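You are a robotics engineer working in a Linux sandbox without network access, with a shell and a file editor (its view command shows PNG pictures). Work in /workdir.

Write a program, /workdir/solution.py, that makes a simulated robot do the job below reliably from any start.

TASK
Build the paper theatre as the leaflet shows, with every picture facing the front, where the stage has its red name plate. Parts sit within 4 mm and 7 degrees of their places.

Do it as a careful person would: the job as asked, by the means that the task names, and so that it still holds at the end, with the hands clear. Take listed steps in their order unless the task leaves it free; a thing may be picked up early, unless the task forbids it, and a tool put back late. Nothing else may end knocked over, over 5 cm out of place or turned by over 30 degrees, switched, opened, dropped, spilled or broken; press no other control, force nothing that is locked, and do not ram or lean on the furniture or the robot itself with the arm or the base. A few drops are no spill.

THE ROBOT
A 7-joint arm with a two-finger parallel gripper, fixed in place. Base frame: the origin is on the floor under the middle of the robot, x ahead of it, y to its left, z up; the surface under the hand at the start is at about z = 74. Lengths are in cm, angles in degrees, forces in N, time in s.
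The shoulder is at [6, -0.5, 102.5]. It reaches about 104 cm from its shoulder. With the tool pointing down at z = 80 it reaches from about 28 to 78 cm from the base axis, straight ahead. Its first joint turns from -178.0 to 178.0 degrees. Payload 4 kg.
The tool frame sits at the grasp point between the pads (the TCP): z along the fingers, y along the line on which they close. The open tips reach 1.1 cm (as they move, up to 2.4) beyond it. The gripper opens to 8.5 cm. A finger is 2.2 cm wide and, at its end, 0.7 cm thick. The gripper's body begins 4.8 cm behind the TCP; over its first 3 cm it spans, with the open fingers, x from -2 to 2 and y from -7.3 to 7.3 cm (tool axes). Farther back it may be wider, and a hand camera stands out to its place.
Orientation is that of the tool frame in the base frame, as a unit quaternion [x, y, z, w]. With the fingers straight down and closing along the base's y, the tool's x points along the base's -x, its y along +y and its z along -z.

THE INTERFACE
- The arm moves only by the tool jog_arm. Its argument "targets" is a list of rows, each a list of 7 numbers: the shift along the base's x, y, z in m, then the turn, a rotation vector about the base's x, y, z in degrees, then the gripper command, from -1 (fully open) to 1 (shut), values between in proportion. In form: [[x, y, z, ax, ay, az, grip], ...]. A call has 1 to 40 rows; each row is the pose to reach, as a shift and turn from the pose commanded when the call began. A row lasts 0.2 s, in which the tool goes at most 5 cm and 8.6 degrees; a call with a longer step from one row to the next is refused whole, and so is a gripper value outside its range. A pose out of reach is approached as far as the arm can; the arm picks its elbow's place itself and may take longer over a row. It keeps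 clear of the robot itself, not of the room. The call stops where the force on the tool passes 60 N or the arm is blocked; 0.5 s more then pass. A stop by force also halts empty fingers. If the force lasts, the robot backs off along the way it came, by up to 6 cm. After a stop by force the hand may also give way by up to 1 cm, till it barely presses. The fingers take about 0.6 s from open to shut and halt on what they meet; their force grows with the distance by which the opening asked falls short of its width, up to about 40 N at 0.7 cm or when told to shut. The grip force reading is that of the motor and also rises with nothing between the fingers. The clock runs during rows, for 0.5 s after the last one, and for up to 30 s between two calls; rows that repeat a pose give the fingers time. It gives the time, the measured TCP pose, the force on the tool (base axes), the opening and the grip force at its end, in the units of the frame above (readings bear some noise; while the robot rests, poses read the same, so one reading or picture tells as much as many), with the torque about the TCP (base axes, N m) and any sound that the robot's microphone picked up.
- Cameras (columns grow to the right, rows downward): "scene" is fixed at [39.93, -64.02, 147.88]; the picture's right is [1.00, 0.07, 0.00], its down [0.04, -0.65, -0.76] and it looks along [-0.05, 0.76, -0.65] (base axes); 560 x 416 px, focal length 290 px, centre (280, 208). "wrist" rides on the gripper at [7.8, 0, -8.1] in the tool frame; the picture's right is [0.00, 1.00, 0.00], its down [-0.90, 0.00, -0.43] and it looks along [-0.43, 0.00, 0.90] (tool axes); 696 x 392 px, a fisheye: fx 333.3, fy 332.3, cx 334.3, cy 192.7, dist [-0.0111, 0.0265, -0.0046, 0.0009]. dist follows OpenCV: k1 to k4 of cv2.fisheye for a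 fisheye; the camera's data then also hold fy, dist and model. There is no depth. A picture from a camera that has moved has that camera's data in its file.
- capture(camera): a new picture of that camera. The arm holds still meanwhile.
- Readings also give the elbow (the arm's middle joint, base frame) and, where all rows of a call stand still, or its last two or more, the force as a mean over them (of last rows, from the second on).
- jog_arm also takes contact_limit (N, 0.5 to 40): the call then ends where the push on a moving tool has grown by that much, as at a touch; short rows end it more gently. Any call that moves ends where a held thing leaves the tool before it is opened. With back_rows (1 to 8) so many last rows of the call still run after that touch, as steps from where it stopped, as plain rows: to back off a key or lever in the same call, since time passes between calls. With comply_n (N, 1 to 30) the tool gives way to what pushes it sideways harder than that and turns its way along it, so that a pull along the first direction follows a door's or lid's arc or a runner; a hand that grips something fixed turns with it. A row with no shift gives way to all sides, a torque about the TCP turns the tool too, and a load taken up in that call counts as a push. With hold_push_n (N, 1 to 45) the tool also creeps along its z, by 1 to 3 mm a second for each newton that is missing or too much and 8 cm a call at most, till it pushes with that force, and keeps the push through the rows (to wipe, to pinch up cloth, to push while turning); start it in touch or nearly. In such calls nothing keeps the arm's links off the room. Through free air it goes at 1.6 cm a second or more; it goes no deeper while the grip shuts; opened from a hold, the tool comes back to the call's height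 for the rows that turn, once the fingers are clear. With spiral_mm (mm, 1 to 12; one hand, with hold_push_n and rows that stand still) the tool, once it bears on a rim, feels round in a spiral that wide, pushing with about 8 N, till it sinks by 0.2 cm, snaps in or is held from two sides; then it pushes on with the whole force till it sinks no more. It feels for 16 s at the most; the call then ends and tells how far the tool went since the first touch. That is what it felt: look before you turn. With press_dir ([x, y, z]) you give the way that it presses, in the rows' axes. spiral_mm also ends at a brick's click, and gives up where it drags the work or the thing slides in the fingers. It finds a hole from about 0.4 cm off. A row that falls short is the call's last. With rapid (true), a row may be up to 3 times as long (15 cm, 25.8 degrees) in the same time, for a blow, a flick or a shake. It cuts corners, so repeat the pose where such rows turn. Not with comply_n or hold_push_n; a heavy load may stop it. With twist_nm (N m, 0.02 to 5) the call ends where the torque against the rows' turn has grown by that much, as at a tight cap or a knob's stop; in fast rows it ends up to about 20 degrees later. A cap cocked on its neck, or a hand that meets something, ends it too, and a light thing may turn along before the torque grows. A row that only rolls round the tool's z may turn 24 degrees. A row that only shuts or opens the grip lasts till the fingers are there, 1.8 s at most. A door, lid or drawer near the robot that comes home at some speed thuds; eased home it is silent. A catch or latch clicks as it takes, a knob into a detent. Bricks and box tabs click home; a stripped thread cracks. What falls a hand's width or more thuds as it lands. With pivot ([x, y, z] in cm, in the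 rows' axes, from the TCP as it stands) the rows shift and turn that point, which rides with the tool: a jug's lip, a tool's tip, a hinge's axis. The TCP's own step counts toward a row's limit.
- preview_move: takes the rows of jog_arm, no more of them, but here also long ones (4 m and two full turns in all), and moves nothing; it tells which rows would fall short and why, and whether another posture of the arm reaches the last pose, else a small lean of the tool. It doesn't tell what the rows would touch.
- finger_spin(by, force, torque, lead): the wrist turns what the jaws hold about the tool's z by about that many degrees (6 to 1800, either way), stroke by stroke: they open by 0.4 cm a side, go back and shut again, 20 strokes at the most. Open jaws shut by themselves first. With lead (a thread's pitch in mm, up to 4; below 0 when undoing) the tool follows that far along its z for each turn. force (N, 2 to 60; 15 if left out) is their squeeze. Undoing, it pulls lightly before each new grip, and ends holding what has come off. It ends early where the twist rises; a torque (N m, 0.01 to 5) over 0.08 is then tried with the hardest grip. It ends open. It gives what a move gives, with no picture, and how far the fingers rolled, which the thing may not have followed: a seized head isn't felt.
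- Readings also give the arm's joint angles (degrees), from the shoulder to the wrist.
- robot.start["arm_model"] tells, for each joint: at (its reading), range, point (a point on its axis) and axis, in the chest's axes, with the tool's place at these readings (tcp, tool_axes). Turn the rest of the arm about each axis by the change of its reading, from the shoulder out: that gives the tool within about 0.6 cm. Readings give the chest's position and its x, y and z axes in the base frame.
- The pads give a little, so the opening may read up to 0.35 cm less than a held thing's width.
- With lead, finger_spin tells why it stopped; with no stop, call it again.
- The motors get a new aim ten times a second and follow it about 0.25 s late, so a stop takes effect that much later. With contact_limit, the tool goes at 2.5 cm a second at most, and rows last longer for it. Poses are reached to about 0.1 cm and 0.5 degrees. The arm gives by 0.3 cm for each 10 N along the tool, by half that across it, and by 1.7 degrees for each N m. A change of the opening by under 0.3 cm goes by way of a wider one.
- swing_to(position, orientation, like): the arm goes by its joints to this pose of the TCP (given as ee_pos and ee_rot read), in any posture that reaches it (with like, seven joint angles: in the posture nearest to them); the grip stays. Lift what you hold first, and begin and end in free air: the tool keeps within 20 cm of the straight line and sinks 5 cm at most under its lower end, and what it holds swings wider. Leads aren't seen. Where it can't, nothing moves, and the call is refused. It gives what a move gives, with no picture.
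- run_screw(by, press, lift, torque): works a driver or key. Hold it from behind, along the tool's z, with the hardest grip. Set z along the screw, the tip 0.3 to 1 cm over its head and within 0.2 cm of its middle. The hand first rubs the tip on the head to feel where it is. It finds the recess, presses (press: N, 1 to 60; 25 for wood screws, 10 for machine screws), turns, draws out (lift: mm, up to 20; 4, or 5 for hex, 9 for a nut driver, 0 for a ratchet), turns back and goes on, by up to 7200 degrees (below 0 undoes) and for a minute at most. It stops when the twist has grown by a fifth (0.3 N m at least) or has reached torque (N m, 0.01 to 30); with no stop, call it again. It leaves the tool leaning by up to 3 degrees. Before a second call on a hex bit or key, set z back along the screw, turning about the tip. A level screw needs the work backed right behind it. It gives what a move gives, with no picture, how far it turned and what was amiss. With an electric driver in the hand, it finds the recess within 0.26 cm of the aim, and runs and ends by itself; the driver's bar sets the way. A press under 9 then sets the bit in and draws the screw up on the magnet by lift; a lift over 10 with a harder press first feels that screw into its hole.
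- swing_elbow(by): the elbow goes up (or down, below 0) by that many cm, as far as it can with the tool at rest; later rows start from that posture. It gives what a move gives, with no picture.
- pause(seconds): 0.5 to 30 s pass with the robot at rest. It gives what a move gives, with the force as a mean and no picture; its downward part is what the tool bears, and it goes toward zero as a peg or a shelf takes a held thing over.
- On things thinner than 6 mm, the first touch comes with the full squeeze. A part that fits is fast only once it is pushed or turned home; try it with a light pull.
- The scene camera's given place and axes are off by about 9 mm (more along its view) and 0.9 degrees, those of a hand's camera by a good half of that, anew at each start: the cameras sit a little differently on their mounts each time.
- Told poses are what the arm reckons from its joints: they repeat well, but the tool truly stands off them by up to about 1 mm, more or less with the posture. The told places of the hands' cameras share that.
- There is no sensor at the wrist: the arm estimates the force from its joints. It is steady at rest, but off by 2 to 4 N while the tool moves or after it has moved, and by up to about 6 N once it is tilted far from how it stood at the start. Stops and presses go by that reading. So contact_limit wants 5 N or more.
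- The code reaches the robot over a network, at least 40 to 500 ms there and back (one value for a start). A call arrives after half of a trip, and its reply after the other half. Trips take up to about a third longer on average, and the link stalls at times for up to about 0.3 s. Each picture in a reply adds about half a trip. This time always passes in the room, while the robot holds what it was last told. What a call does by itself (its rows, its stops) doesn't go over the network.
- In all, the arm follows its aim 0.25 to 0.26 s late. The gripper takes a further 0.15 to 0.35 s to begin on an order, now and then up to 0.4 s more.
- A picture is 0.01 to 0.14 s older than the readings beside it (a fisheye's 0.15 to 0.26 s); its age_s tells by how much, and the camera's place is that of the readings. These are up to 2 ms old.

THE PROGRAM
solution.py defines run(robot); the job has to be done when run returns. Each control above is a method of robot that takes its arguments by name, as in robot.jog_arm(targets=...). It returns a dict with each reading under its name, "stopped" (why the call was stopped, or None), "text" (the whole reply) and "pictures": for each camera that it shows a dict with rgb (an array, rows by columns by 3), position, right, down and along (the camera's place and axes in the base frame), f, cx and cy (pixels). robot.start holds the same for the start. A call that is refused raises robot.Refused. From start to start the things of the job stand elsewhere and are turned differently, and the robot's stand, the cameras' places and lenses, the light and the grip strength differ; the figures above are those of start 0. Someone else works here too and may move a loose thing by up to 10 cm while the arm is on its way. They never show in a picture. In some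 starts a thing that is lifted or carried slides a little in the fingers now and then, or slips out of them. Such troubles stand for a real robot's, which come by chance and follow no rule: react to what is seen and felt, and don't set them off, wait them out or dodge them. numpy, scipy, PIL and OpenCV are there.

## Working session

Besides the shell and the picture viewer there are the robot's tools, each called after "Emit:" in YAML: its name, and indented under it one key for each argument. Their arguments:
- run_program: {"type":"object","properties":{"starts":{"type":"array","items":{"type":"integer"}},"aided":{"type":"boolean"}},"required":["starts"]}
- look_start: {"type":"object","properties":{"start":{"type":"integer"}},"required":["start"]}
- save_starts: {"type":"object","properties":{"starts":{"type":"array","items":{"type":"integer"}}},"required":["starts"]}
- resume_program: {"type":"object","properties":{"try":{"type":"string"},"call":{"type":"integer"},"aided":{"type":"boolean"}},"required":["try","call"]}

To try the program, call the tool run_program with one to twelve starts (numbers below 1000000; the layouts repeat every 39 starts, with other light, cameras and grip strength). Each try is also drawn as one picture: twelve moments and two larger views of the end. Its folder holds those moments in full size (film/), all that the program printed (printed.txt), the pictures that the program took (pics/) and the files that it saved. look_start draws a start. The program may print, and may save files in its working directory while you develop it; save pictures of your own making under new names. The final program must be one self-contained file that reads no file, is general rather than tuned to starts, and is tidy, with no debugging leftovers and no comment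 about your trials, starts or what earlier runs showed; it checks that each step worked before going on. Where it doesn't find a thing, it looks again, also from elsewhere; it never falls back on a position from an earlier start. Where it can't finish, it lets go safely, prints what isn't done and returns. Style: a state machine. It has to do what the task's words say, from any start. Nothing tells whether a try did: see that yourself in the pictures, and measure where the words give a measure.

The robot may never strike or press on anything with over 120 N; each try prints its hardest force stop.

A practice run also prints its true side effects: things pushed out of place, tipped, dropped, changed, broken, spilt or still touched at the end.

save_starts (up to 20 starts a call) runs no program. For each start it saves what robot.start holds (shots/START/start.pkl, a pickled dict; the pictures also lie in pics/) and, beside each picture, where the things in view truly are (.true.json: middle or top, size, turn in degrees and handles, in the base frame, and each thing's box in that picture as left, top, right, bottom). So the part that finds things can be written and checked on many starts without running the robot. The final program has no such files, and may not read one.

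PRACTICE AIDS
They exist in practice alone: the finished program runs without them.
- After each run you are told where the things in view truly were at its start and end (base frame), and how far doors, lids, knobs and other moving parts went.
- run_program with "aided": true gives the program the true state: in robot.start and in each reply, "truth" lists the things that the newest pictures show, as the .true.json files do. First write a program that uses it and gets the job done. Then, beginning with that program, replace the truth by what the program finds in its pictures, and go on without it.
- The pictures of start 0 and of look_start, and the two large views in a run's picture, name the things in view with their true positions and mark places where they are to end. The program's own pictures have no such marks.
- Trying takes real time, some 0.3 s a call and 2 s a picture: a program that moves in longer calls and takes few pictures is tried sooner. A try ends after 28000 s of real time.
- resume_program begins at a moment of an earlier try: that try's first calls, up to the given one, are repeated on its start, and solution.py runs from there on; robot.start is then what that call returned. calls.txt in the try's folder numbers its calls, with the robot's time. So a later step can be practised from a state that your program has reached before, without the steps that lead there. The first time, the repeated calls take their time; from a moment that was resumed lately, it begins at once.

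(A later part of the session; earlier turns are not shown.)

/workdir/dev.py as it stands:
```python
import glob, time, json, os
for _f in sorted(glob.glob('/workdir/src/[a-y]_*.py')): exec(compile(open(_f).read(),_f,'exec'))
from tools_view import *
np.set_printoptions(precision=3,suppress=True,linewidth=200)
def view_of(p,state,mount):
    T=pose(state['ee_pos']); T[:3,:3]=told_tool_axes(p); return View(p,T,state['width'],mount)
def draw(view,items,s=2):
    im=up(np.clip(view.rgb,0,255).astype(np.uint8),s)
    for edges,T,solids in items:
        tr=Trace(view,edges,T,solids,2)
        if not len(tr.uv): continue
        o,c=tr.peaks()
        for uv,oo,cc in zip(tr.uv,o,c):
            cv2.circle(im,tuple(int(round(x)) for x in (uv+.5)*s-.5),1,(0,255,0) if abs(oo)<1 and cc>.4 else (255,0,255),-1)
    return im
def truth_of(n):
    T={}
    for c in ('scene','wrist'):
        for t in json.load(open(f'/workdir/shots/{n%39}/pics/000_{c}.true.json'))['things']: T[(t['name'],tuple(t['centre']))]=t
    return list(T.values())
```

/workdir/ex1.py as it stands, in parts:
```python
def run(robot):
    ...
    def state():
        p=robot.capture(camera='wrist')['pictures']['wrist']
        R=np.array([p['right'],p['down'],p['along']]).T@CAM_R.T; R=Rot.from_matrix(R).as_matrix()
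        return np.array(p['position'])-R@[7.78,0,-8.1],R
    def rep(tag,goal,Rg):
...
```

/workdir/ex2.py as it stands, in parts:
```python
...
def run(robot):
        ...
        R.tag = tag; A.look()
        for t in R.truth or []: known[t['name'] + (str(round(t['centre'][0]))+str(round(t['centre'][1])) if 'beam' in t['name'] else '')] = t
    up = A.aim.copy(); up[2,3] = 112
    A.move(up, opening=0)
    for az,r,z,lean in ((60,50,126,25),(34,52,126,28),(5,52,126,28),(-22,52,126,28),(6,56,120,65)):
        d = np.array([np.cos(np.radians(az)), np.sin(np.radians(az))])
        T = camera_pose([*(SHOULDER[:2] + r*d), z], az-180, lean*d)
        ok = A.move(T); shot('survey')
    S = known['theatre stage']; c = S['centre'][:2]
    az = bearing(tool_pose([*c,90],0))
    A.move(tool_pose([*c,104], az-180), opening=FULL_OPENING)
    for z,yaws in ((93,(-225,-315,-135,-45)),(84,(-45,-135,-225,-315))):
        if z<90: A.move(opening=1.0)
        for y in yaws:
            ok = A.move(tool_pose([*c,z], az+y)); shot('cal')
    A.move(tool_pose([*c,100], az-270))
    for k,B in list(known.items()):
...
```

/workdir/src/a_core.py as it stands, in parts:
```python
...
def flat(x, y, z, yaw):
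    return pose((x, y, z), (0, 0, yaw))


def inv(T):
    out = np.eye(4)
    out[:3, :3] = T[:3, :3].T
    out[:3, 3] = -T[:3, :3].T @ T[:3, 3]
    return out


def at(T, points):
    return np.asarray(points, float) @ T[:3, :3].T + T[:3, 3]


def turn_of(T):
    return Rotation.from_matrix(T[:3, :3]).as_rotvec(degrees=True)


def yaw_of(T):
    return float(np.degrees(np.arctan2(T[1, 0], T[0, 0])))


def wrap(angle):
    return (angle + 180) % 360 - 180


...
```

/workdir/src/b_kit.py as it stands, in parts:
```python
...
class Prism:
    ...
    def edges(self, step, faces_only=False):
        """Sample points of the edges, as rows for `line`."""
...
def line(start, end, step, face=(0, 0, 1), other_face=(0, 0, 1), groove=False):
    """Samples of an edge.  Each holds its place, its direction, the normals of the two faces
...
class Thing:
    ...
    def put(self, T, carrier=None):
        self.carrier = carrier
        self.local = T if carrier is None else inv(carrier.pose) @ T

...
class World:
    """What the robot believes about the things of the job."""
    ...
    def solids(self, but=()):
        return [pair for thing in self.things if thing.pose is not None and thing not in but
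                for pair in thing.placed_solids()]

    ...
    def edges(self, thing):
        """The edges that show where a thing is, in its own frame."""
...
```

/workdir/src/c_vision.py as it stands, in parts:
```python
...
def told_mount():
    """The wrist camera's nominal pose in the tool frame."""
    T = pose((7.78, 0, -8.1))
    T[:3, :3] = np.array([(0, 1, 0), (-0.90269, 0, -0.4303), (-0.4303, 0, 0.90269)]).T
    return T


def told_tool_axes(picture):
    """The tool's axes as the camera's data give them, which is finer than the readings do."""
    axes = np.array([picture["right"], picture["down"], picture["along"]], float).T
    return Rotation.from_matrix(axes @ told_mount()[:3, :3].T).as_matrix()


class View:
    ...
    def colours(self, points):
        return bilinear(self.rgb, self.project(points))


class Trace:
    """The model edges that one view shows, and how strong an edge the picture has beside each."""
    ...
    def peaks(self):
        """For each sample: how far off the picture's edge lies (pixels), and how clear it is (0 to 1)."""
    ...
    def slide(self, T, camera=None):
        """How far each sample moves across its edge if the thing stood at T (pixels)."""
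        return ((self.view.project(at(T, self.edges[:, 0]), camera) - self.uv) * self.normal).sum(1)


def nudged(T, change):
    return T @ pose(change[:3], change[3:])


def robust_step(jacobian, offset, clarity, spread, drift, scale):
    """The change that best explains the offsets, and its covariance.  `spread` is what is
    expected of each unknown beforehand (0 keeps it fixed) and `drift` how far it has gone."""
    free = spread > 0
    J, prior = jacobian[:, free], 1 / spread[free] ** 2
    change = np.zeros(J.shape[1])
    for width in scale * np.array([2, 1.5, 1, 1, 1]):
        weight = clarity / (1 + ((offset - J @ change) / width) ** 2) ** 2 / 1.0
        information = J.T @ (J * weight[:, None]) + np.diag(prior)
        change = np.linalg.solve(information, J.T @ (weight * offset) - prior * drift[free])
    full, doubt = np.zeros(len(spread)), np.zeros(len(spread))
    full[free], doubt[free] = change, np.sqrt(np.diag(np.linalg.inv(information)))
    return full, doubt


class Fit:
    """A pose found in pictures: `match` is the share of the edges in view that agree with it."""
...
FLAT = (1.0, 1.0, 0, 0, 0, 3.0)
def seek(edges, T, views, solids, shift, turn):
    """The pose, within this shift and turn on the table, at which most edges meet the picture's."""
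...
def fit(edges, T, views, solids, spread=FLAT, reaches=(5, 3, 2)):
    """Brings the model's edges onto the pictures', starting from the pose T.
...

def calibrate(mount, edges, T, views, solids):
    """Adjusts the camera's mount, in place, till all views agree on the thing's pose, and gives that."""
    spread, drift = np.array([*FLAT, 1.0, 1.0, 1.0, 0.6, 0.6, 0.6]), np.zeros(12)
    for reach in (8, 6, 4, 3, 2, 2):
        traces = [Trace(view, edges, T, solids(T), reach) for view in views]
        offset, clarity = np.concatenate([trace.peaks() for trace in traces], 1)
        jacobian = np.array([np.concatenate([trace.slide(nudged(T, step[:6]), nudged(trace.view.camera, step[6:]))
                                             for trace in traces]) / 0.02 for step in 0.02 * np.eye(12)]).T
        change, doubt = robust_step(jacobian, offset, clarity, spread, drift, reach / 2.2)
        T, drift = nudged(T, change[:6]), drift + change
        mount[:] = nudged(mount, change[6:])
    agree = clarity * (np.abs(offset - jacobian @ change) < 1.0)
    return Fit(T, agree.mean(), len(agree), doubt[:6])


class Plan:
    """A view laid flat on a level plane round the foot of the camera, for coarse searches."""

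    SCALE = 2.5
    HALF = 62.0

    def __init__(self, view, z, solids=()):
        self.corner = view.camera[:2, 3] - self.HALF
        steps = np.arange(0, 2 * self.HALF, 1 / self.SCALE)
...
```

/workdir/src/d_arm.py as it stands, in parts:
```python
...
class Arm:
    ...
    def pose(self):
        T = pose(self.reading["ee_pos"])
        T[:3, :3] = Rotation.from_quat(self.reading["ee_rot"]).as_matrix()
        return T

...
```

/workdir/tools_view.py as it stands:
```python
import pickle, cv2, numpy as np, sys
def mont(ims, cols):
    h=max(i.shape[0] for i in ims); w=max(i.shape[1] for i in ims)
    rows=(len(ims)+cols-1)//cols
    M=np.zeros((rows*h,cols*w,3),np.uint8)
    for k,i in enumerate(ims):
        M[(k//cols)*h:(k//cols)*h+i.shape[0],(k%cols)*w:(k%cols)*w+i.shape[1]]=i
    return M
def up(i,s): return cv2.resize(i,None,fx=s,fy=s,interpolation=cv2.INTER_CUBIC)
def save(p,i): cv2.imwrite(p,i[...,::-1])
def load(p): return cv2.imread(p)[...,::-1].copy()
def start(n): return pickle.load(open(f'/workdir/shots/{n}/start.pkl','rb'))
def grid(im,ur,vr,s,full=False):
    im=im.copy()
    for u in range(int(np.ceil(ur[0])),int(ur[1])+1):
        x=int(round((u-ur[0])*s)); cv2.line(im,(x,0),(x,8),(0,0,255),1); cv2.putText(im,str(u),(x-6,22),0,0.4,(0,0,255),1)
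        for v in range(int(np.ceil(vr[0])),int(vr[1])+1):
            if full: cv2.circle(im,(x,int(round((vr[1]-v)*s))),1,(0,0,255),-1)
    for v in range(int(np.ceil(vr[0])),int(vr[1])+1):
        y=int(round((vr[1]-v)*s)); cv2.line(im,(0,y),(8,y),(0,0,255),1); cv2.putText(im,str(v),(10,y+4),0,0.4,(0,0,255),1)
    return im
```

```bash
cd /workdir && cat >> dev.py <<'E'
def dataset(n,run='011'):
    L=pickle.load(open(f'/workdir/runs/{run}_start{n}/log.pkl','rb')); mount=told_mount()
    V=[view_of(r['pictures']['wrist'],r['state'],mount) for r in L]
    for v,r in zip(V,L): v.tag=r['tag']
    T={}
    for r in L:
        for t in r['truth'] or []: T[t['name'] if 'beam' not in t['name'] and 'wing' not in t['name'] else (t['name'],round(t['centre'][0]),round(t['centre'][1]))]=t
    return V,T,mount
DS=(2,4,5,8,15,19,20,22,25,28,35,49)
E
python3 - <<'E'
from dev import *
ims=[]
for n in (2,5,8,15,22,25,35,49,28):
    V,T,m=dataset(n); L=T['leaflet']
    F=flat(*L['centre'],L['yaw'])@pose(turn=(54-90,0,0))
    u,v=np.meshgrid(np.arange(-22,22,.09),np.arange(17.5,-17.5,-.09))
    P=at(F,np.stack([u,0*u,v],-1))
    ims.append(np.clip(V[4 if n!=28 else 1].colours(P),0,255).astype(np.uint8))
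save('v/a.png',mont(ims,3))
E
```

```text
Traceback (most recent call last):
  File "<stdin>", line 4, in <module>
KeyError: 'leaflet'
```

View /workdir/v/a.png

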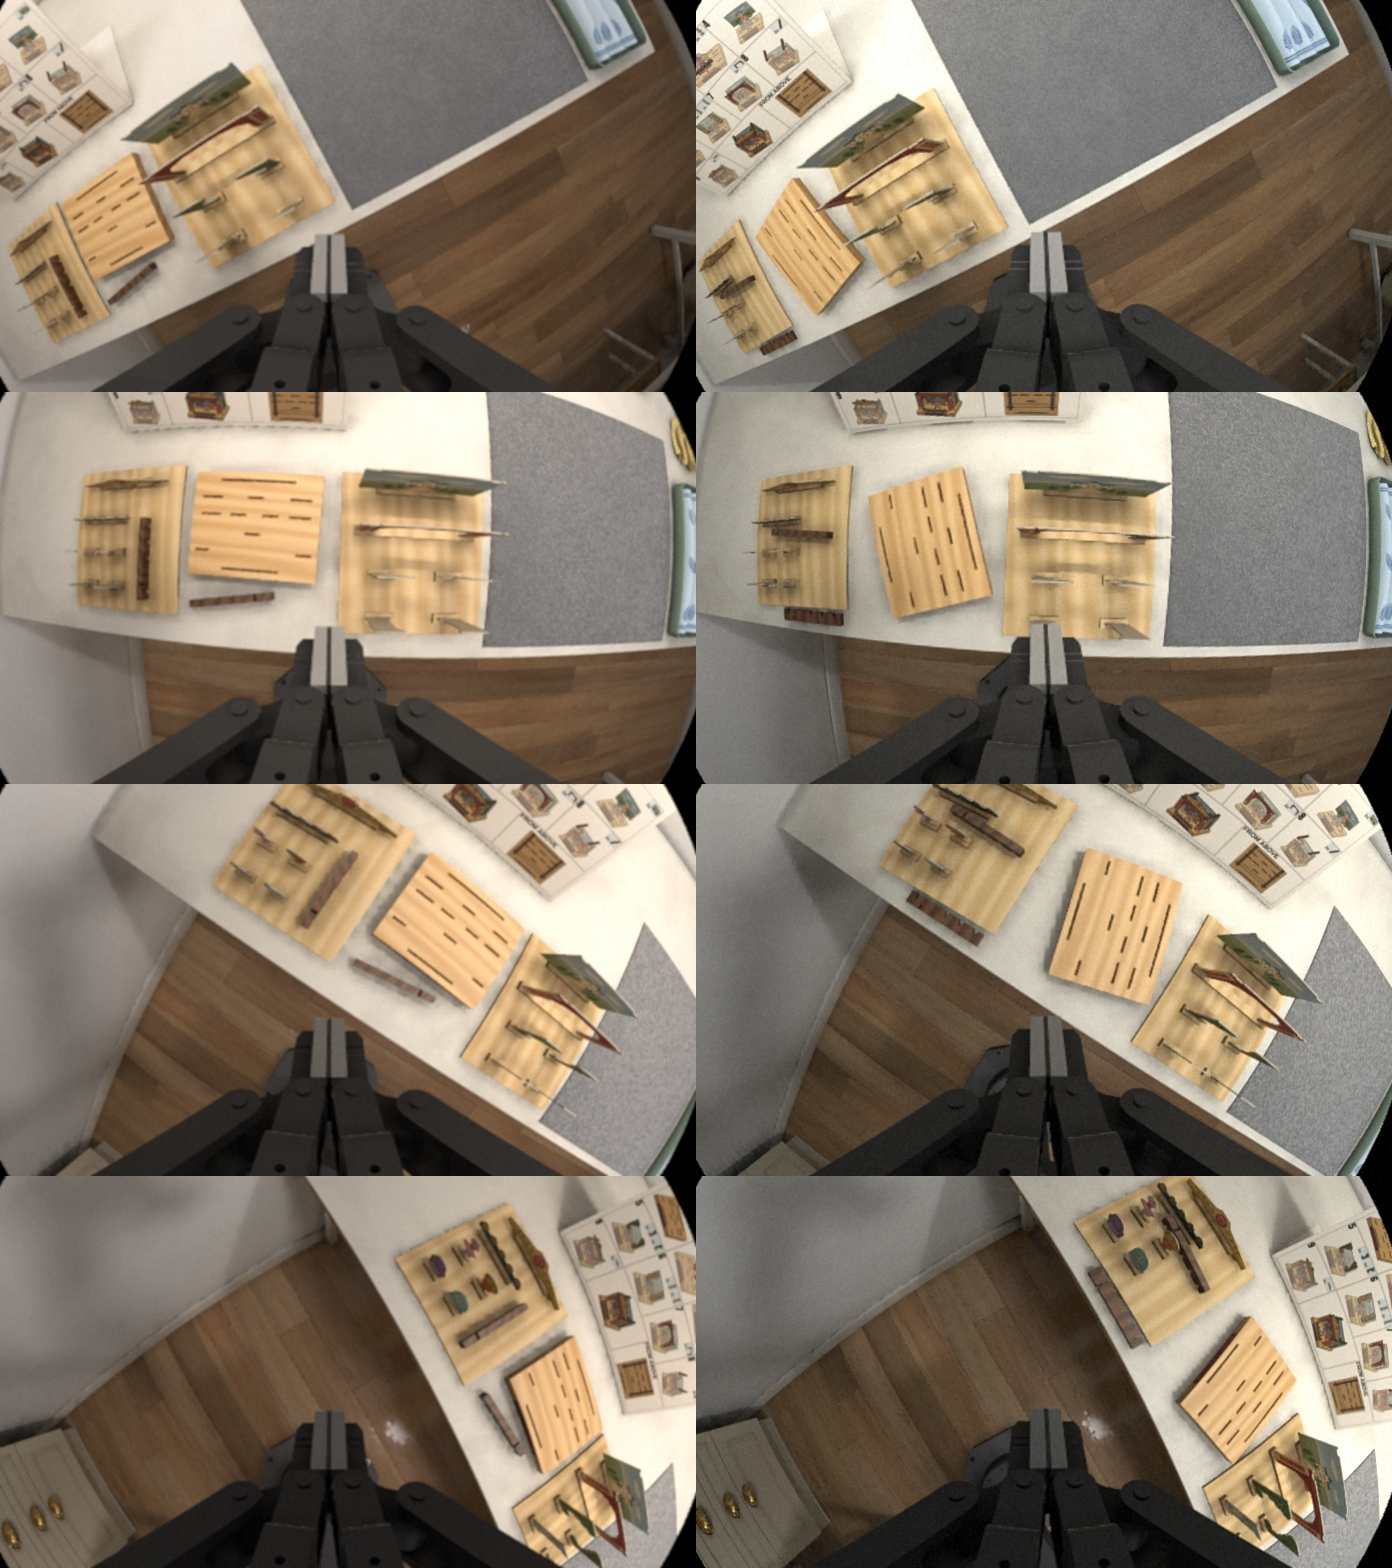

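```bash
cd /workdir && rm v/a.png; python3 - <<'E'
from dev import *
ims=[]
for n in (2,4,8,15,22,25,35,49,19,20,5,28):
    V,T,m=dataset(n); L=T.get('leaflet') or (dict(centre=(79.9,-20.3,87.3),yaw=-97) if n==5 else None)
    if not L: print('no',n); continue
    F=flat(*L['centre'],L['yaw'])@pose(turn=(54-90,0,0))
    u,v=np.meshgrid(np.arange(-22,22,.11),np.arange(17.5,-17.5,-.11))
    P=at(F,np.stack([u,0*u,v],-1))
    ims.append(np.clip(V[4].colours(P),0,255).astype(np.uint8))
save('v/a.png',mont(ims,4))
E
```

```text
no 49
```

View /workdir/v/a.png

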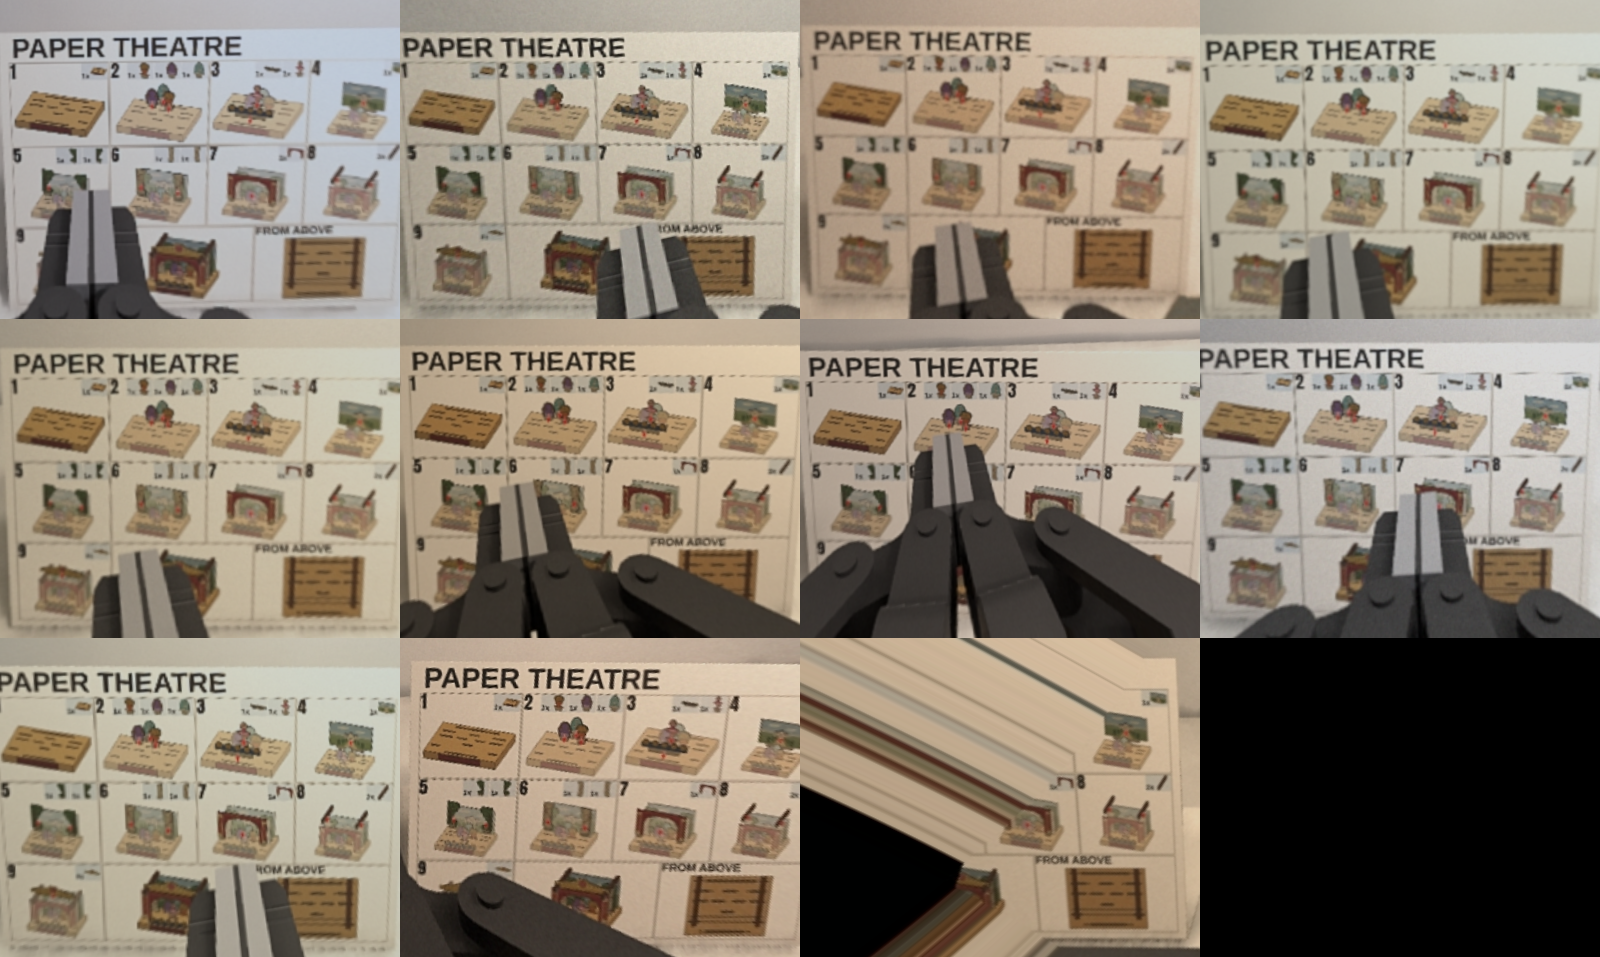

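```bash
cd /workdir; cat > t3.py <<'E'
from dev import *
def solids_of(W,th):
    def f(T):
        th.put(T); return W.solids()
    return f
def calibrated(n):
    V,T,m=dataset(n); W=World(); S=T['theatre stage']; W.stage.put(flat(*S['centre'][:2],74,S['yaw']))
    cal=[v for v in V if v.tag=='cal']
    t=time.time()
    f=calibrate(m,W.edges(W.stage),W.stage.pose,cal[:4],solids_of(W,W.stage))
    f=calibrate(m,W.edges(W.stage),f.pose,cal,solids_of(W,W.stage)); W.stage.put(f.pose)
    return V,T,m,W,f
if __name__=='__main__':
  for n in DS:
    V,T,m,W,f=calibrated(n); S=T['theatre stage']
    d=inv(told_mount())@m
    print(n,(f.pose[:2,3]-S['centre'][:2]),round(wrap(yaw_of(f.pose)-S['yaw']),2),'match %.2f'%f.match,m[:3,3]-told_mount()[:3,3],turn_of(d))
    cal=[v for v in V if v.tag=='cal']
    print('    per view',np.array([(inv(f.pose)@fit(W.edges(W.stage),f.pose,[v],solids_of(W,W.stage)).pose)[:2,3] for v in cal+V[1:3]]).T.round(2).tolist())
E
python3 t3.py
```

```text
2 [0.02  0.115] 0.62 match 0.85 [-0.101 -0.008  0.308] [-0.054 -0.014  0.673]
    per view [[0.01, -0.0, -0.01, 0.03, -0.0, 0.04, -0.01, -0.02, -0.33, -0.04], [-0.03, -0.0, 0.01, -0.02, -0.02, 0.03, 0.0, 0.03, -0.17, 0.02]]
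4 [-0.085 -0.077] -0.3 match 0.76 [-0.14  -0.102 -0.601] [ 0.575 -0.144  0.38 ]
    per view [[0.04, 0.1, -0.08, -0.08, 0.01, 0.04, -0.11, -0.03, -0.11, -0.33], [-0.0, 0.02, 0.01, 0.03, -0.01, -0.04, 0.01, -0.07, -0.14, 0.22]]
5 [ 0.175 -0.008] -0.47 match 0.24 [ 0.808  0.034 -0.383] [-1.613 -0.137  0.05 ]
    per view [[0.0, 0.04, -0.02, 0.02, -0.35, -0.43, 0.41, 0.44, 0.2, -0.02], [-0.11, 0.29, -0.13, 0.1, 0.0, -0.01, 0.0, -0.0, 0.0, 0.27]]
8 [-0.015  0.033] 0.08 match 0.68 [ 0.031 -0.269 -1.254] [-0.193 -0.128  0.129]
    per view [[-0.04, -0.03, 0.07, 0.17, -0.01, 0.03, 0.01, -0.01, 0.35, 0.05], [0.08, -0.0, 0.01, -0.02, 0.1, -0.03, 0.0, -0.01, -0.47, -0.1]]
15 [-0.032 -0.067] 0.06 match 0.86 [0.065 0.084 0.732] [ 0.025  0.204 -0.051]
    per view [[-0.0, -0.01, -0.01, -0.02, 0.05, 0.0, -0.01, 0.01, 0.11, 0.01], [-0.02, -0.0, 0.0, -0.02, -0.0, 0.02, -0.01, 0.02, -0.11, -0.1]]
19 [-0.078 -0.015] -0.43 match 0.40 [ 0.525 -0.183 -0.253] [-0.177  0.567  0.151]
    per view [[0.16, 0.0, -0.03, -0.16, -0.14, 0.08, -0.02, -0.0, -0.55, 0.01], [-0.0, -0.01, -0.11, 0.01, 0.04, 0.08, 0.0, -0.0, 0.01, -0.64]]
20 [-0.05   0.092] -0.31 match 0.84 [-0.06   0.033  0.786] [-0.326 -0.144  0.143]
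    per view [[0.02, 0.04, -0.04, -0.06, 0.0, 0.02, -0.03, 0.01, -0.1, 0.14], [-0.0, 0.08, 0.02, 0.02, -0.02, -0.01, -0.02, -0.01, 0.1, 0.01]]
22 [-0.016 -0.04 ] -0.51 match 0.80 [-0.212 -0.282  0.158] [ 0.245 -0.167 -0.046]
    per view [[-0.01, 0.01, 0.0, 0.01, -0.07, -0.02, 0.01, -0.01, 0.08, 0.03], [0.01, -0.01, -0.01, 0.01, 0.06, -0.01, 0.01, -0.01, -0.05, 0.03]]
25 [-0.007 -0.026] -0.24 match 0.87 [-0.478  0.018 -0.601] [-0.049 -0.287  0.152]
    per view [[0.01, -0.06, 0.02, -0.0, -0.12, 0.01, 0.04, -0.02, -0.04, -0.03], [0.01, 0.0, -0.01, -0.03, 0.01, -0.0, 0.01, -0.01, -0.27, 0.0]]
28 [-0.039 -0.051] -0.88 match 0.88 [-0.506  0.219  0.451] [-0.454  0.233  0.359]
    per view [[-0.01, -0.03, 0.0, 0.03, 0.01, 0.02, 0.0, -0.01, -0.12, -0.05], [0.02, -0.01, 0.01, -0.01, 0.02, -0.01, -0.0, -0.01, 0.05, 0.36]]
35 [-0.054 -0.003] -0.46 match 0.85 [-0.026  0.015 -0.172] [-0.468  0.068  0.07 ]
    per view [[0.03, -0.06, 0.06, -0.03, -0.03, 0.08, 0.03, -0.01, 0.11, 0.04], [0.02, 0.06, 0.0, -0.02, -0.02, -0.0, -0.03, 0.01, 0.13, 0.07]]
49 [-0.016 -0.064] 1.62 match 0.23 [-0.067  1.717  0.392] [-0.17  -3.305 -1.593]
    per view [[0.01, -0.02, 0.06, -0.01, 0.34, 0.32, -0.04, -0.3, -0.43, -0.08], [0.1, 0.01, -0.01, -0.12, -0.01, -0.19, -0.0, 0.12, 0.08, 0.51]]
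```

```bash
cd /workdir && python3 - <<'E'
import re
s=open('src/c_vision.py').read()
a=s.index('def calibrate('); b=s.index('class Plan')
s=s[:a]+'''def calibrate(mount, edges, T, views, solids):
    """Adjusts the camera's mount, in place, till all views agree on the thing's pose, and gives that."""
    alone = [fit(edges, seek(edges, T, [view], solids(T), 2.0, 3.0), [view], solids, (1, 1, 1, 0.5, 0.5, 2), (7, 5, 3, 2))
             for view in views]
    views, alone = zip(*[(view, own) for view, own in zip(views, alone) if own.match > 0.45] or [(views[0], alone[0])])
    traces = [Trace(view, edges, own.pose, solids(own.pose), 2) for view, own in zip(views, alone)]
    spread, drift = np.array([*FLAT, 1.0, 1.0, 1.0, 0.6, 0.6, 0.6]), np.zeros(12)
    for scale in (20, 8, 3, 1.5, 1, 0.9, 0.9):
        if scale <= 1:
            traces = [Trace(view, edges, T, solids(T), 2.5) for view in views]
        slides = lambda step: np.concatenate([trace.slide(nudged(T, step[:6]), nudged(trace.view.camera, step[6:]))
                                              for trace in traces])
        offset, clarity = np.concatenate([trace.peaks() for trace in traces], 1)
        now = slides(np.zeros(12))
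        jacobian = np.array([(slides(step) - now) / 0.02 for step in 0.02 * np.eye(12)]).T
        change, doubt = robust_step(jacobian, offset - now, clarity, spread, drift, scale)
        T, drift = nudged(T, change[:6]), drift + change
        mount[:] = nudged(mount, change[6:])
    agree = clarity * (np.abs(offset - jacobian @ change) < 1.0)
    return Fit(T, agree.mean(), len(agree), doubt[:6])


'''+s[b:]
s=s.replace("** 2) ** 2 / 1.0","** 2) ** 2")
open('src/c_vision.py','w').write(s)
s=open('t3.py').read()
s=s.replace("""    f=calibrate(m,W.edges(W.stage),W.stage.pose,cal[:4],solids_of(W,W.stage))
    f=calibrate(m,W.edges(W.stage),f.pose,cal,solids_of(W,W.stage)); W.stage.put(f.pose)""","""    f=calibrate(m,W.edges(W.stage),W.stage.pose@flat(.5,-.4,0,1),cal+V[:4],solids_of(W,W.stage)); W.stage.put(f.pose); f.t=time.time()-t""").replace("'match %.2f'%f.match","'match %.2f n %d t %.1f'%(f.match,f.count,f.t)")
open('t3.py','w').write(s)
E
python3 t3.py
```

```text
2 [0.02  0.112] 0.5 match 0.83 n 2873 t 0.6 [-0.097  0.04   0.308] [-0.059 -0.141  0.754]
    per view [[0.01, -0.01, -0.0, 0.03, 0.01, 0.04, -0.01, -0.02, -0.27, 0.03], [-0.03, -0.01, 0.01, -0.01, -0.02, 0.02, 0.0, 0.04, -0.09, 0.03]]
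4 [-0.075 -0.074] -0.16 match 0.77 n 3051 t 0.6 [ 0.027 -0.198 -0.56 ] [0.164 0.037 0.255]
    per view [[0.06, 0.07, -0.03, -0.08, 0.06, 0.04, -0.15, -0.01, 0.04, -0.08], [-0.03, 0.02, 0.01, 0.06, -0.02, -0.09, 0.02, -0.01, -0.0, 0.23]]
5 [0.085 0.036] 0.1 match 0.79 n 1851 t 0.5 [-1.     0.062  0.675] [-0.379 -0.072 -0.528]
    per view [[0.02, -0.02, -0.02, -0.01, -0.01, -0.01, 0.03, 0.01, -0.1, -0.09], [-0.05, 0.02, 0.01, -0.11, 0.03, 0.01, 0.01, 0.01, 0.03, -0.02]]
8 [-0.237 -0.562] -0.26 match 0.48 n 2481 t 0.5 [-0.23  -0.651 -0.361] [-0.344  0.591  0.641]
    per view [[0.0, 0.0, -0.17, -0.02, -0.04, -0.19, 0.08, 0.03, -0.11, -0.11], [0.03, -0.02, -0.06, 0.03, -0.01, -0.09, -0.03, -0.15, -0.49, -0.0]]
15 [-0.032 -0.075] -0.21 match 0.87 n 2907 t 0.6 [0.    0.153 0.714] [0.165 0.033 0.179]
    per view [[-0.0, -0.01, -0.01, -0.01, 0.08, -0.0, -0.03, 0.02, -0.0, 0.06], [-0.01, 0.01, 0.0, -0.01, -0.0, 0.0, 0.01, 0.06, 0.01, -0.02]]
19 [-0.085 -0.034] -0.5 match 0.84 n 2908 t 0.5 [-0.686  0.212 -0.267] [-0.174  0.458  0.166]
    per view [[-0.03, 0.0, -0.03, 0.02, 0.07, 0.06, -0.01, 0.01, 0.0, -0.12], [-0.02, -0.02, 0.03, -0.01, -0.01, -0.0, 0.0, 0.02, -0.02, 0.08]]
20 [-0.057  0.089] 0.05 match 0.86 n 3302 t 0.6 [-0.03  -0.029  0.79 ] [-0.424  0.05  -0.178]
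    per view [[0.01, 0.05, -0.03, -0.03, 0.01, 0.03, -0.02, 0.02, -0.01, 0.01], [0.0, 0.1, 0.01, 0.02, -0.01, -0.0, -0.02, -0.01, 0.03, -0.1]]
22 [-0.015 -0.04 ] -0.42 match 0.84 n 3118 t 0.5 [-0.227 -0.296  0.154] [ 0.282 -0.123 -0.125]
    per view [[-0.01, 0.02, -0.0, 0.01, -0.07, -0.02, 0.01, -0.01, 0.01, 0.0], [0.01, -0.01, -0.01, 0.01, 0.06, -0.0, 0.01, -0.01, -0.04, 0.05]]
25 [-0.008 -0.02 ] 0.11 match 0.87 n 2403 t 0.5 [-0.471  0.002 -0.592] [-0.06  -0.206 -0.209]
    per view [[0.0, -0.05, 0.01, 0.01, -0.12, 0.01, 0.04, -0.02, -0.0, 0.06], [0.02, 0.01, -0.01, -0.03, 0.01, 0.0, 0.01, -0.01, -0.04, 0.04]]
28 [-0.035 -0.051] -0.52 match 0.88 n 2243 t 0.5 [-0.454  0.179  0.474] [-0.598  0.373  0.035]
    per view [[-0.03, -0.04, 0.01, 0.04, 0.0, 0.01, 0.0, -0.01, 0.12, -0.01], [0.01, 0.0, -0.01, -0.01, 0.01, 0.0, 0.0, -0.02, 0.09, 0.08]]
35 [-0.053 -0.007] -0.44 match 0.84 n 2878 t 0.5 [ 0.01   0.074 -0.141] [-0.587 -0.077 -0.003]
    per view [[-0.01, -0.07, 0.06, 0.0, -0.03, 0.08, 0.02, -0.02, 0.07, -0.01], [0.02, 0.08, -0.02, -0.01, -0.03, 0.01, -0.04, -0.0, 0.06, -0.0]]
49 [-0.021 -0.067] -0.41 match 0.89 n 2384 t 0.5 [-0.971 -0.156  1.239] [ 0.017 -0.229  0.296]
    per view [[-0.01, 0.03, -0.02, -0.0, -0.03, -0.02, 0.01, 0.03, -0.01, 0.01], [0.0, -0.01, 0.0, 0.01, -0.03, -0.01, 0.02, -0.02, 0.01, -0.06]]
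```

```bash
cd /workdir && python3 - <<'E'
from t3 import *
ims=[]
for n,idx in ((8,(0,2,5)),(4,(0,1,6))):
    V,T,m,W,f=calibrated(n); cal=[v for v in V if v.tag=='cal']
    for i in idx: ims.append(draw(cal[i],[(W.edges(W.stage),W.stage.pose,W.solids())],1))
    L=pickle.load(open(f'runs/011_start{n}/log.pkl','rb'))
    for r in L[5:13]:
        p=r['pictures']['wrist']; R=told_tool_axes(p); print(n,p.get('age_s'),(np.array(p['position'])-R@[7.78,0,-8.1]-r['state']['ee_pos']).round(2),r['state']['ee_pos'],Rotation.from_matrix(R@Rotation.from_quat(r['state']['ee_rot']).as_matrix().T).as_rotvec(degrees=True).round(2))
save('v/a.png',mont([ims[i] for i in (0,3,1,4,2,5)],2))
E
```

```text
8 0.228 [-0.06 -0.06  0.03] [67.58, 3.45, 93.06] [0.03 0.02 0.12]
8 0.24 [ 0.06 -0.03  0.03] [67.55, 3.41, 92.99] [-0.03  0.05  0.04]
8 0.217 [-0.07 -0.19  0.02] [67.52, 3.4, 93.04] [ 0.08  0.02 -0.07]
8 0.225 [ 0.02 -0.11  0.04] [67.55, 3.25, 92.93] [ 0.02 -0.03  0.11]
8 0.239 [ 0.04 -0.14  0.04] [67.56, 3.33, 84.06] [ 0.04 -0.02  0.01]
8 0.236 [-0.14 -0.18  0.01] [67.53, 3.36, 84.0] [ 0.04  0.1  -0.06]
8 0.244 [-0.08 -0.03  0.01] [67.51, 3.32, 84.02] [-0.04  0.03  0.07]
8 0.242 [ 0.05 -0.04 -0.  ] [67.49, 3.37, 84.02] [ 0.    0.08 -0.01]
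4 0.169 [-0.18  0.03  0.01] [57.47, 14.27, 93.11] [-0.04 -0.    0.08]
4 0.178 [-0.07  0.04  0.03] [57.46, 14.33, 93.03] [0.03 0.09 0.03]
4 0.177 [-0.17 -0.13  0.02] [57.54, 14.33, 93.08] [ 0.04  0.03 -0.08]
4 0.176 [-0.05 -0.07  0.04] [57.59, 14.31, 93.08] [-0.03  0.06 -0.04]
4 0.19 [-0.02 -0.07  0.03] [57.44, 14.29, 83.99] [ 0.03  0.04 -0.03]
4 0.179 [-0.14 -0.13  0.03] [57.47, 14.29, 84.02] [ 0.01 -0.07 -0.07]
4 0.188 [-0.2   0.01  0.04] [57.56, 14.31, 84.05] [-0.03  0.1   0.08]
4 0.169 [-0.08  0.07  0.04] [57.51, 14.3, 84.04] [-0.03  0.09  0.09]
```

View /workdir/v/a.png

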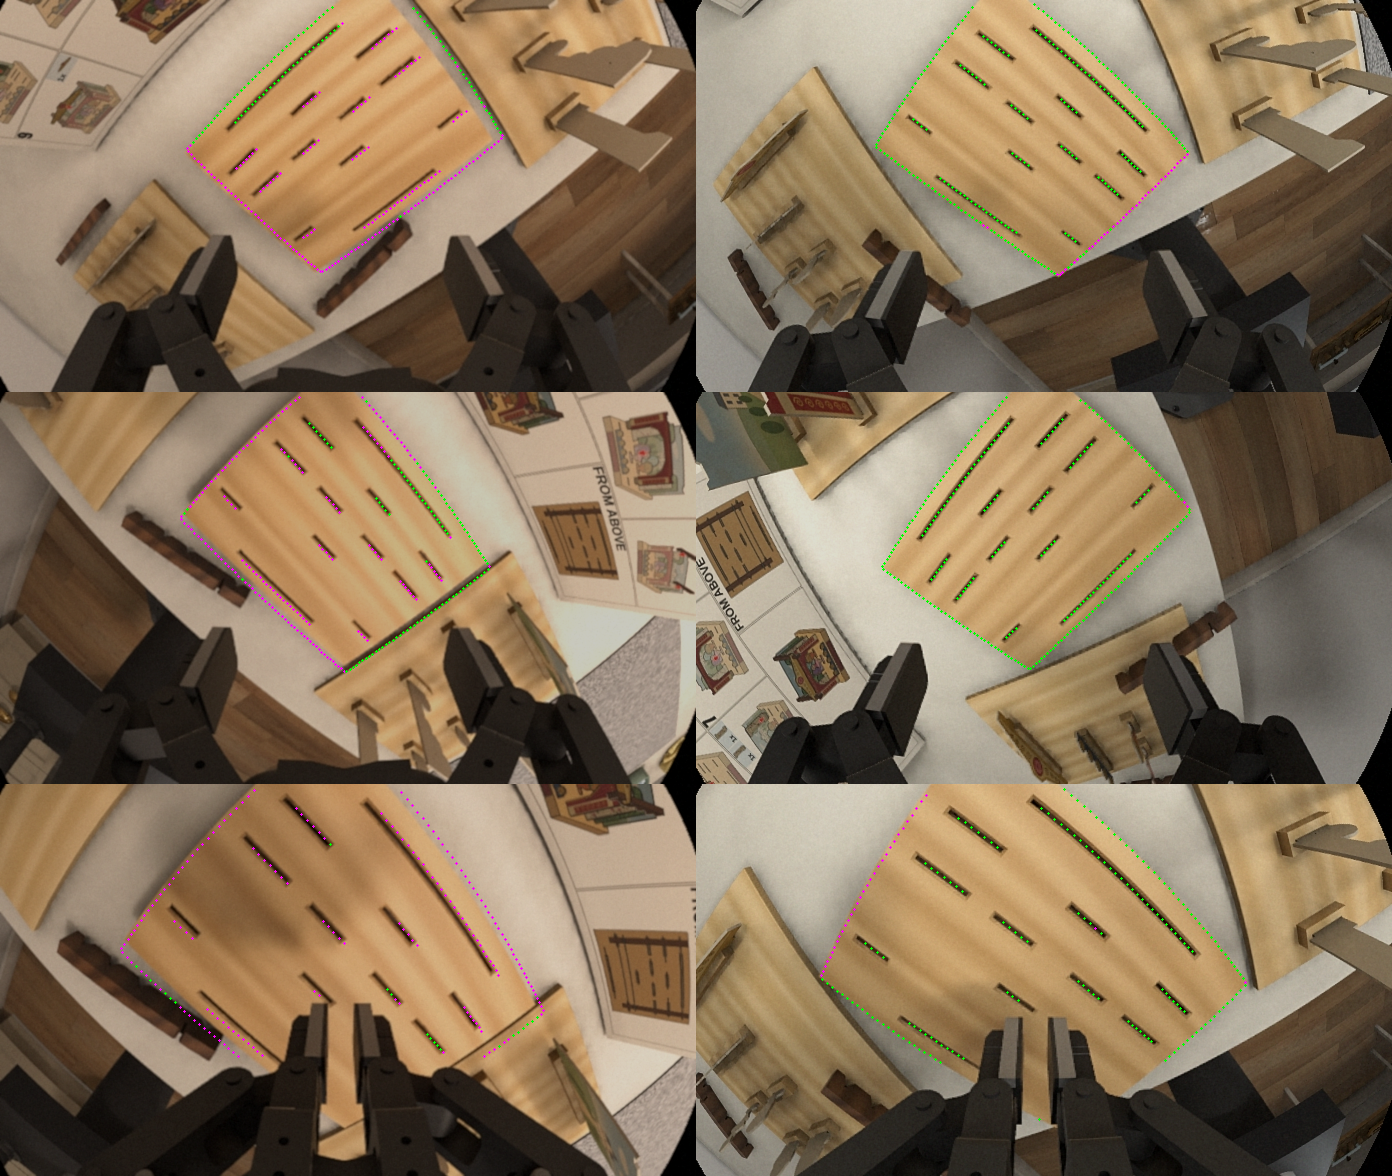

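```bash
cd /workdir && python3 - <<'E'
s=open('src/c_vision.py').read()
a=s.index('    alone = [fit(edges, seek'); b=s.index('    views, alone = zip')
s=s[:a]+'''    alone = [max((fit(edges, seek(edges, pose((0, 0, z)) @ T, [view], [], 2.0, 3.0), [view], solids,
                      (1, 1, 1, 0.5, 0.5, 2), (7, 5, 3, 2)) for z in (-1.4, 0, 1.4)), key=lambda own: own.match)
             for view in views]
'''+s[b:]
open('src/c_vision.py','w').write(s)
E
cat > t4.py <<'E'
from t3 import *
for n in DS:
    V,T,m,W,f=calibrated(n); S=T['theatre stage']
    gap=line((1.1,0,-0.6),(1.1,0,2.0),0.2,(1,0,0),(1,0,0),groove=True); out=[]
    for v in V[:3]:
        v.hand=[]; tr=Trace(v,gap,v.tool,[],8); o,c=tr.peaks(); sl=tr.slide(v.tool@pose((0,.01,0)))/.01
        out.append(np.median(o/sl))
    cal=[v for v in V if v.tag=='cal']
    P=[inv(f.pose)@fit(W.edges(W.stage),f.pose,[v],solids_of(W,W.stage),(1,1,1,1,1,3)).pose for v in cal]
    print(n,'match %.2f t %.1f'%(f.match,f.t),m[:3,3]-told_mount()[:3,3],turn_of(inv(told_mount())@m),'gap y',np.round(out,3))
    if n in (4,8,25,35): print(np.array([[*p[:3,3],*turn_of(p)] for p in P]).T.round(2))
E
python3 t4.py
```

```text
2 match 0.83 t 1.7 [-0.097  0.04   0.308] [-0.059 -0.141  0.754] gap y [-0.036 -0.036 -0.062]
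4 match 0.77 t 1.8 [ 0.027 -0.198 -0.56 ] [0.164 0.037 0.255] gap y [ 0.005 -0.024 -0.024]
[[ 0.06  0.06 -0.04 -0.08  0.06  0.04 -0.15 -0.03]
 [-0.02  0.02  0.01  0.05 -0.02 -0.09  0.02 -0.02]
 [ 0.09 -0.    0.    0.06  0.03 -0.    0.04 -0.  ]
 [ 0.   -0.33  0.06 -0.23  0.    0.16  0.1  -0.17]
 [-0.2  -0.18 -0.09 -0.27  0.08 -0.14 -0.27 -0.26]
 [ 0.03  0.07 -0.19 -0.    0.01 -0.2   0.14  0.  ]]
5 match 0.80 t 1.5 [-1.01   0.092  0.677] [-0.368 -0.121 -0.553] gap y [ 0.005 -0.028 -0.007]
8 match 0.69 t 1.7 [-0.023 -0.177 -1.265] [-0.074 -0.28  -0.268] gap y [0.036 0.004 0.038]
[[-0.05 -0.01  0.02  0.17 -0.02  0.04  0.03 -0.04]
 [ 0.11  0.02  0.02 -0.02  0.15 -0.03 -0.04 -0.01]
 [ 0.09 -0.01  0.06 -0.05  0.05 -0.04 -0.09 -0.01]
 [ 0.08  0.02 -0.18 -0.09  0.3  -0.42 -0.37  0.22]
 [ 0.24  0.05 -0.23 -0.42 -0.31 -0.2   0.18  0.21]
 [ 0.05  0.08  0.25  0.16  0.13 -0.3  -0.3   0.03]]
15 match 0.87 t 1.7 [0.026 0.146 0.722] [0.128 0.032 0.174] gap y [0.004 0.029 0.004]
19 match 0.84 t 1.7 [-0.686  0.212 -0.267] [-0.174  0.458  0.166] gap y [-0.015 -0.015  0.015]
20 match 0.86 t 1.7 [-0.03  -0.029  0.79 ] [-0.424  0.05  -0.178] gap y [-0.012 -0.015 -0.015]
22 match 0.84 t 1.7 [-0.227 -0.296  0.154] [ 0.282 -0.123 -0.125] gap y [-0.01   0.024  0.024]
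25 match 0.87 t 1.6 [-0.471  0.002 -0.592] [-0.06  -0.206 -0.209] gap y [0.041 0.043 0.018]
[[ 0.   -0.05  0.01  0.01 -0.12  0.02  0.05 -0.03]
 [ 0.01  0.01 -0.01 -0.03  0.02 -0.    0.   -0.01]
 [-0.01 -0.04 -0.   -0.03  0.   -0.01 -0.03  0.04]
 [-0.02 -0.04 -0.07 -0.03  0.18 -0.2  -0.23  0.18]
 [ 0.1   0.06 -0.05 -0.33 -0.21 -0.07  0.14  0.27]
 [-0.1   0.1  -0.03 -0.16  0.05  0.01  0.04  0.04]]
28 match 0.88 t 1.6 [-0.454  0.179  0.474] [-0.598  0.373  0.036] gap y [-0.033 -0.033 -0.034]
35 match 0.84 t 1.8 [ 0.01   0.074 -0.141] [-0.587 -0.077 -0.003] gap y [0.058 0.058 0.058]
[[ 0.   -0.06  0.06 -0.01 -0.04  0.08  0.03 -0.01]
 [ 0.01  0.08 -0.02 -0.01 -0.01  0.   -0.05  0.  ]
 [-0.    0.03 -0.01 -0.03 -0.03 -0.02 -0.03 -0.02]
 [-0.21  0.1  -0.06  0.13  0.19 -0.23 -0.33  0.33]
 [ 0.42  0.26 -0.07 -0.32 -0.26 -0.26  0.37  0.29]
 [-0.1  -0.01 -0.07 -0.08  0.09  0.05 -0.   -0.05]]
49 match 0.88 t 1.9 [-0.978 -0.179  1.252] [ 0.022 -0.206  0.302] gap y [-0.013 -0.015  0.019]
```

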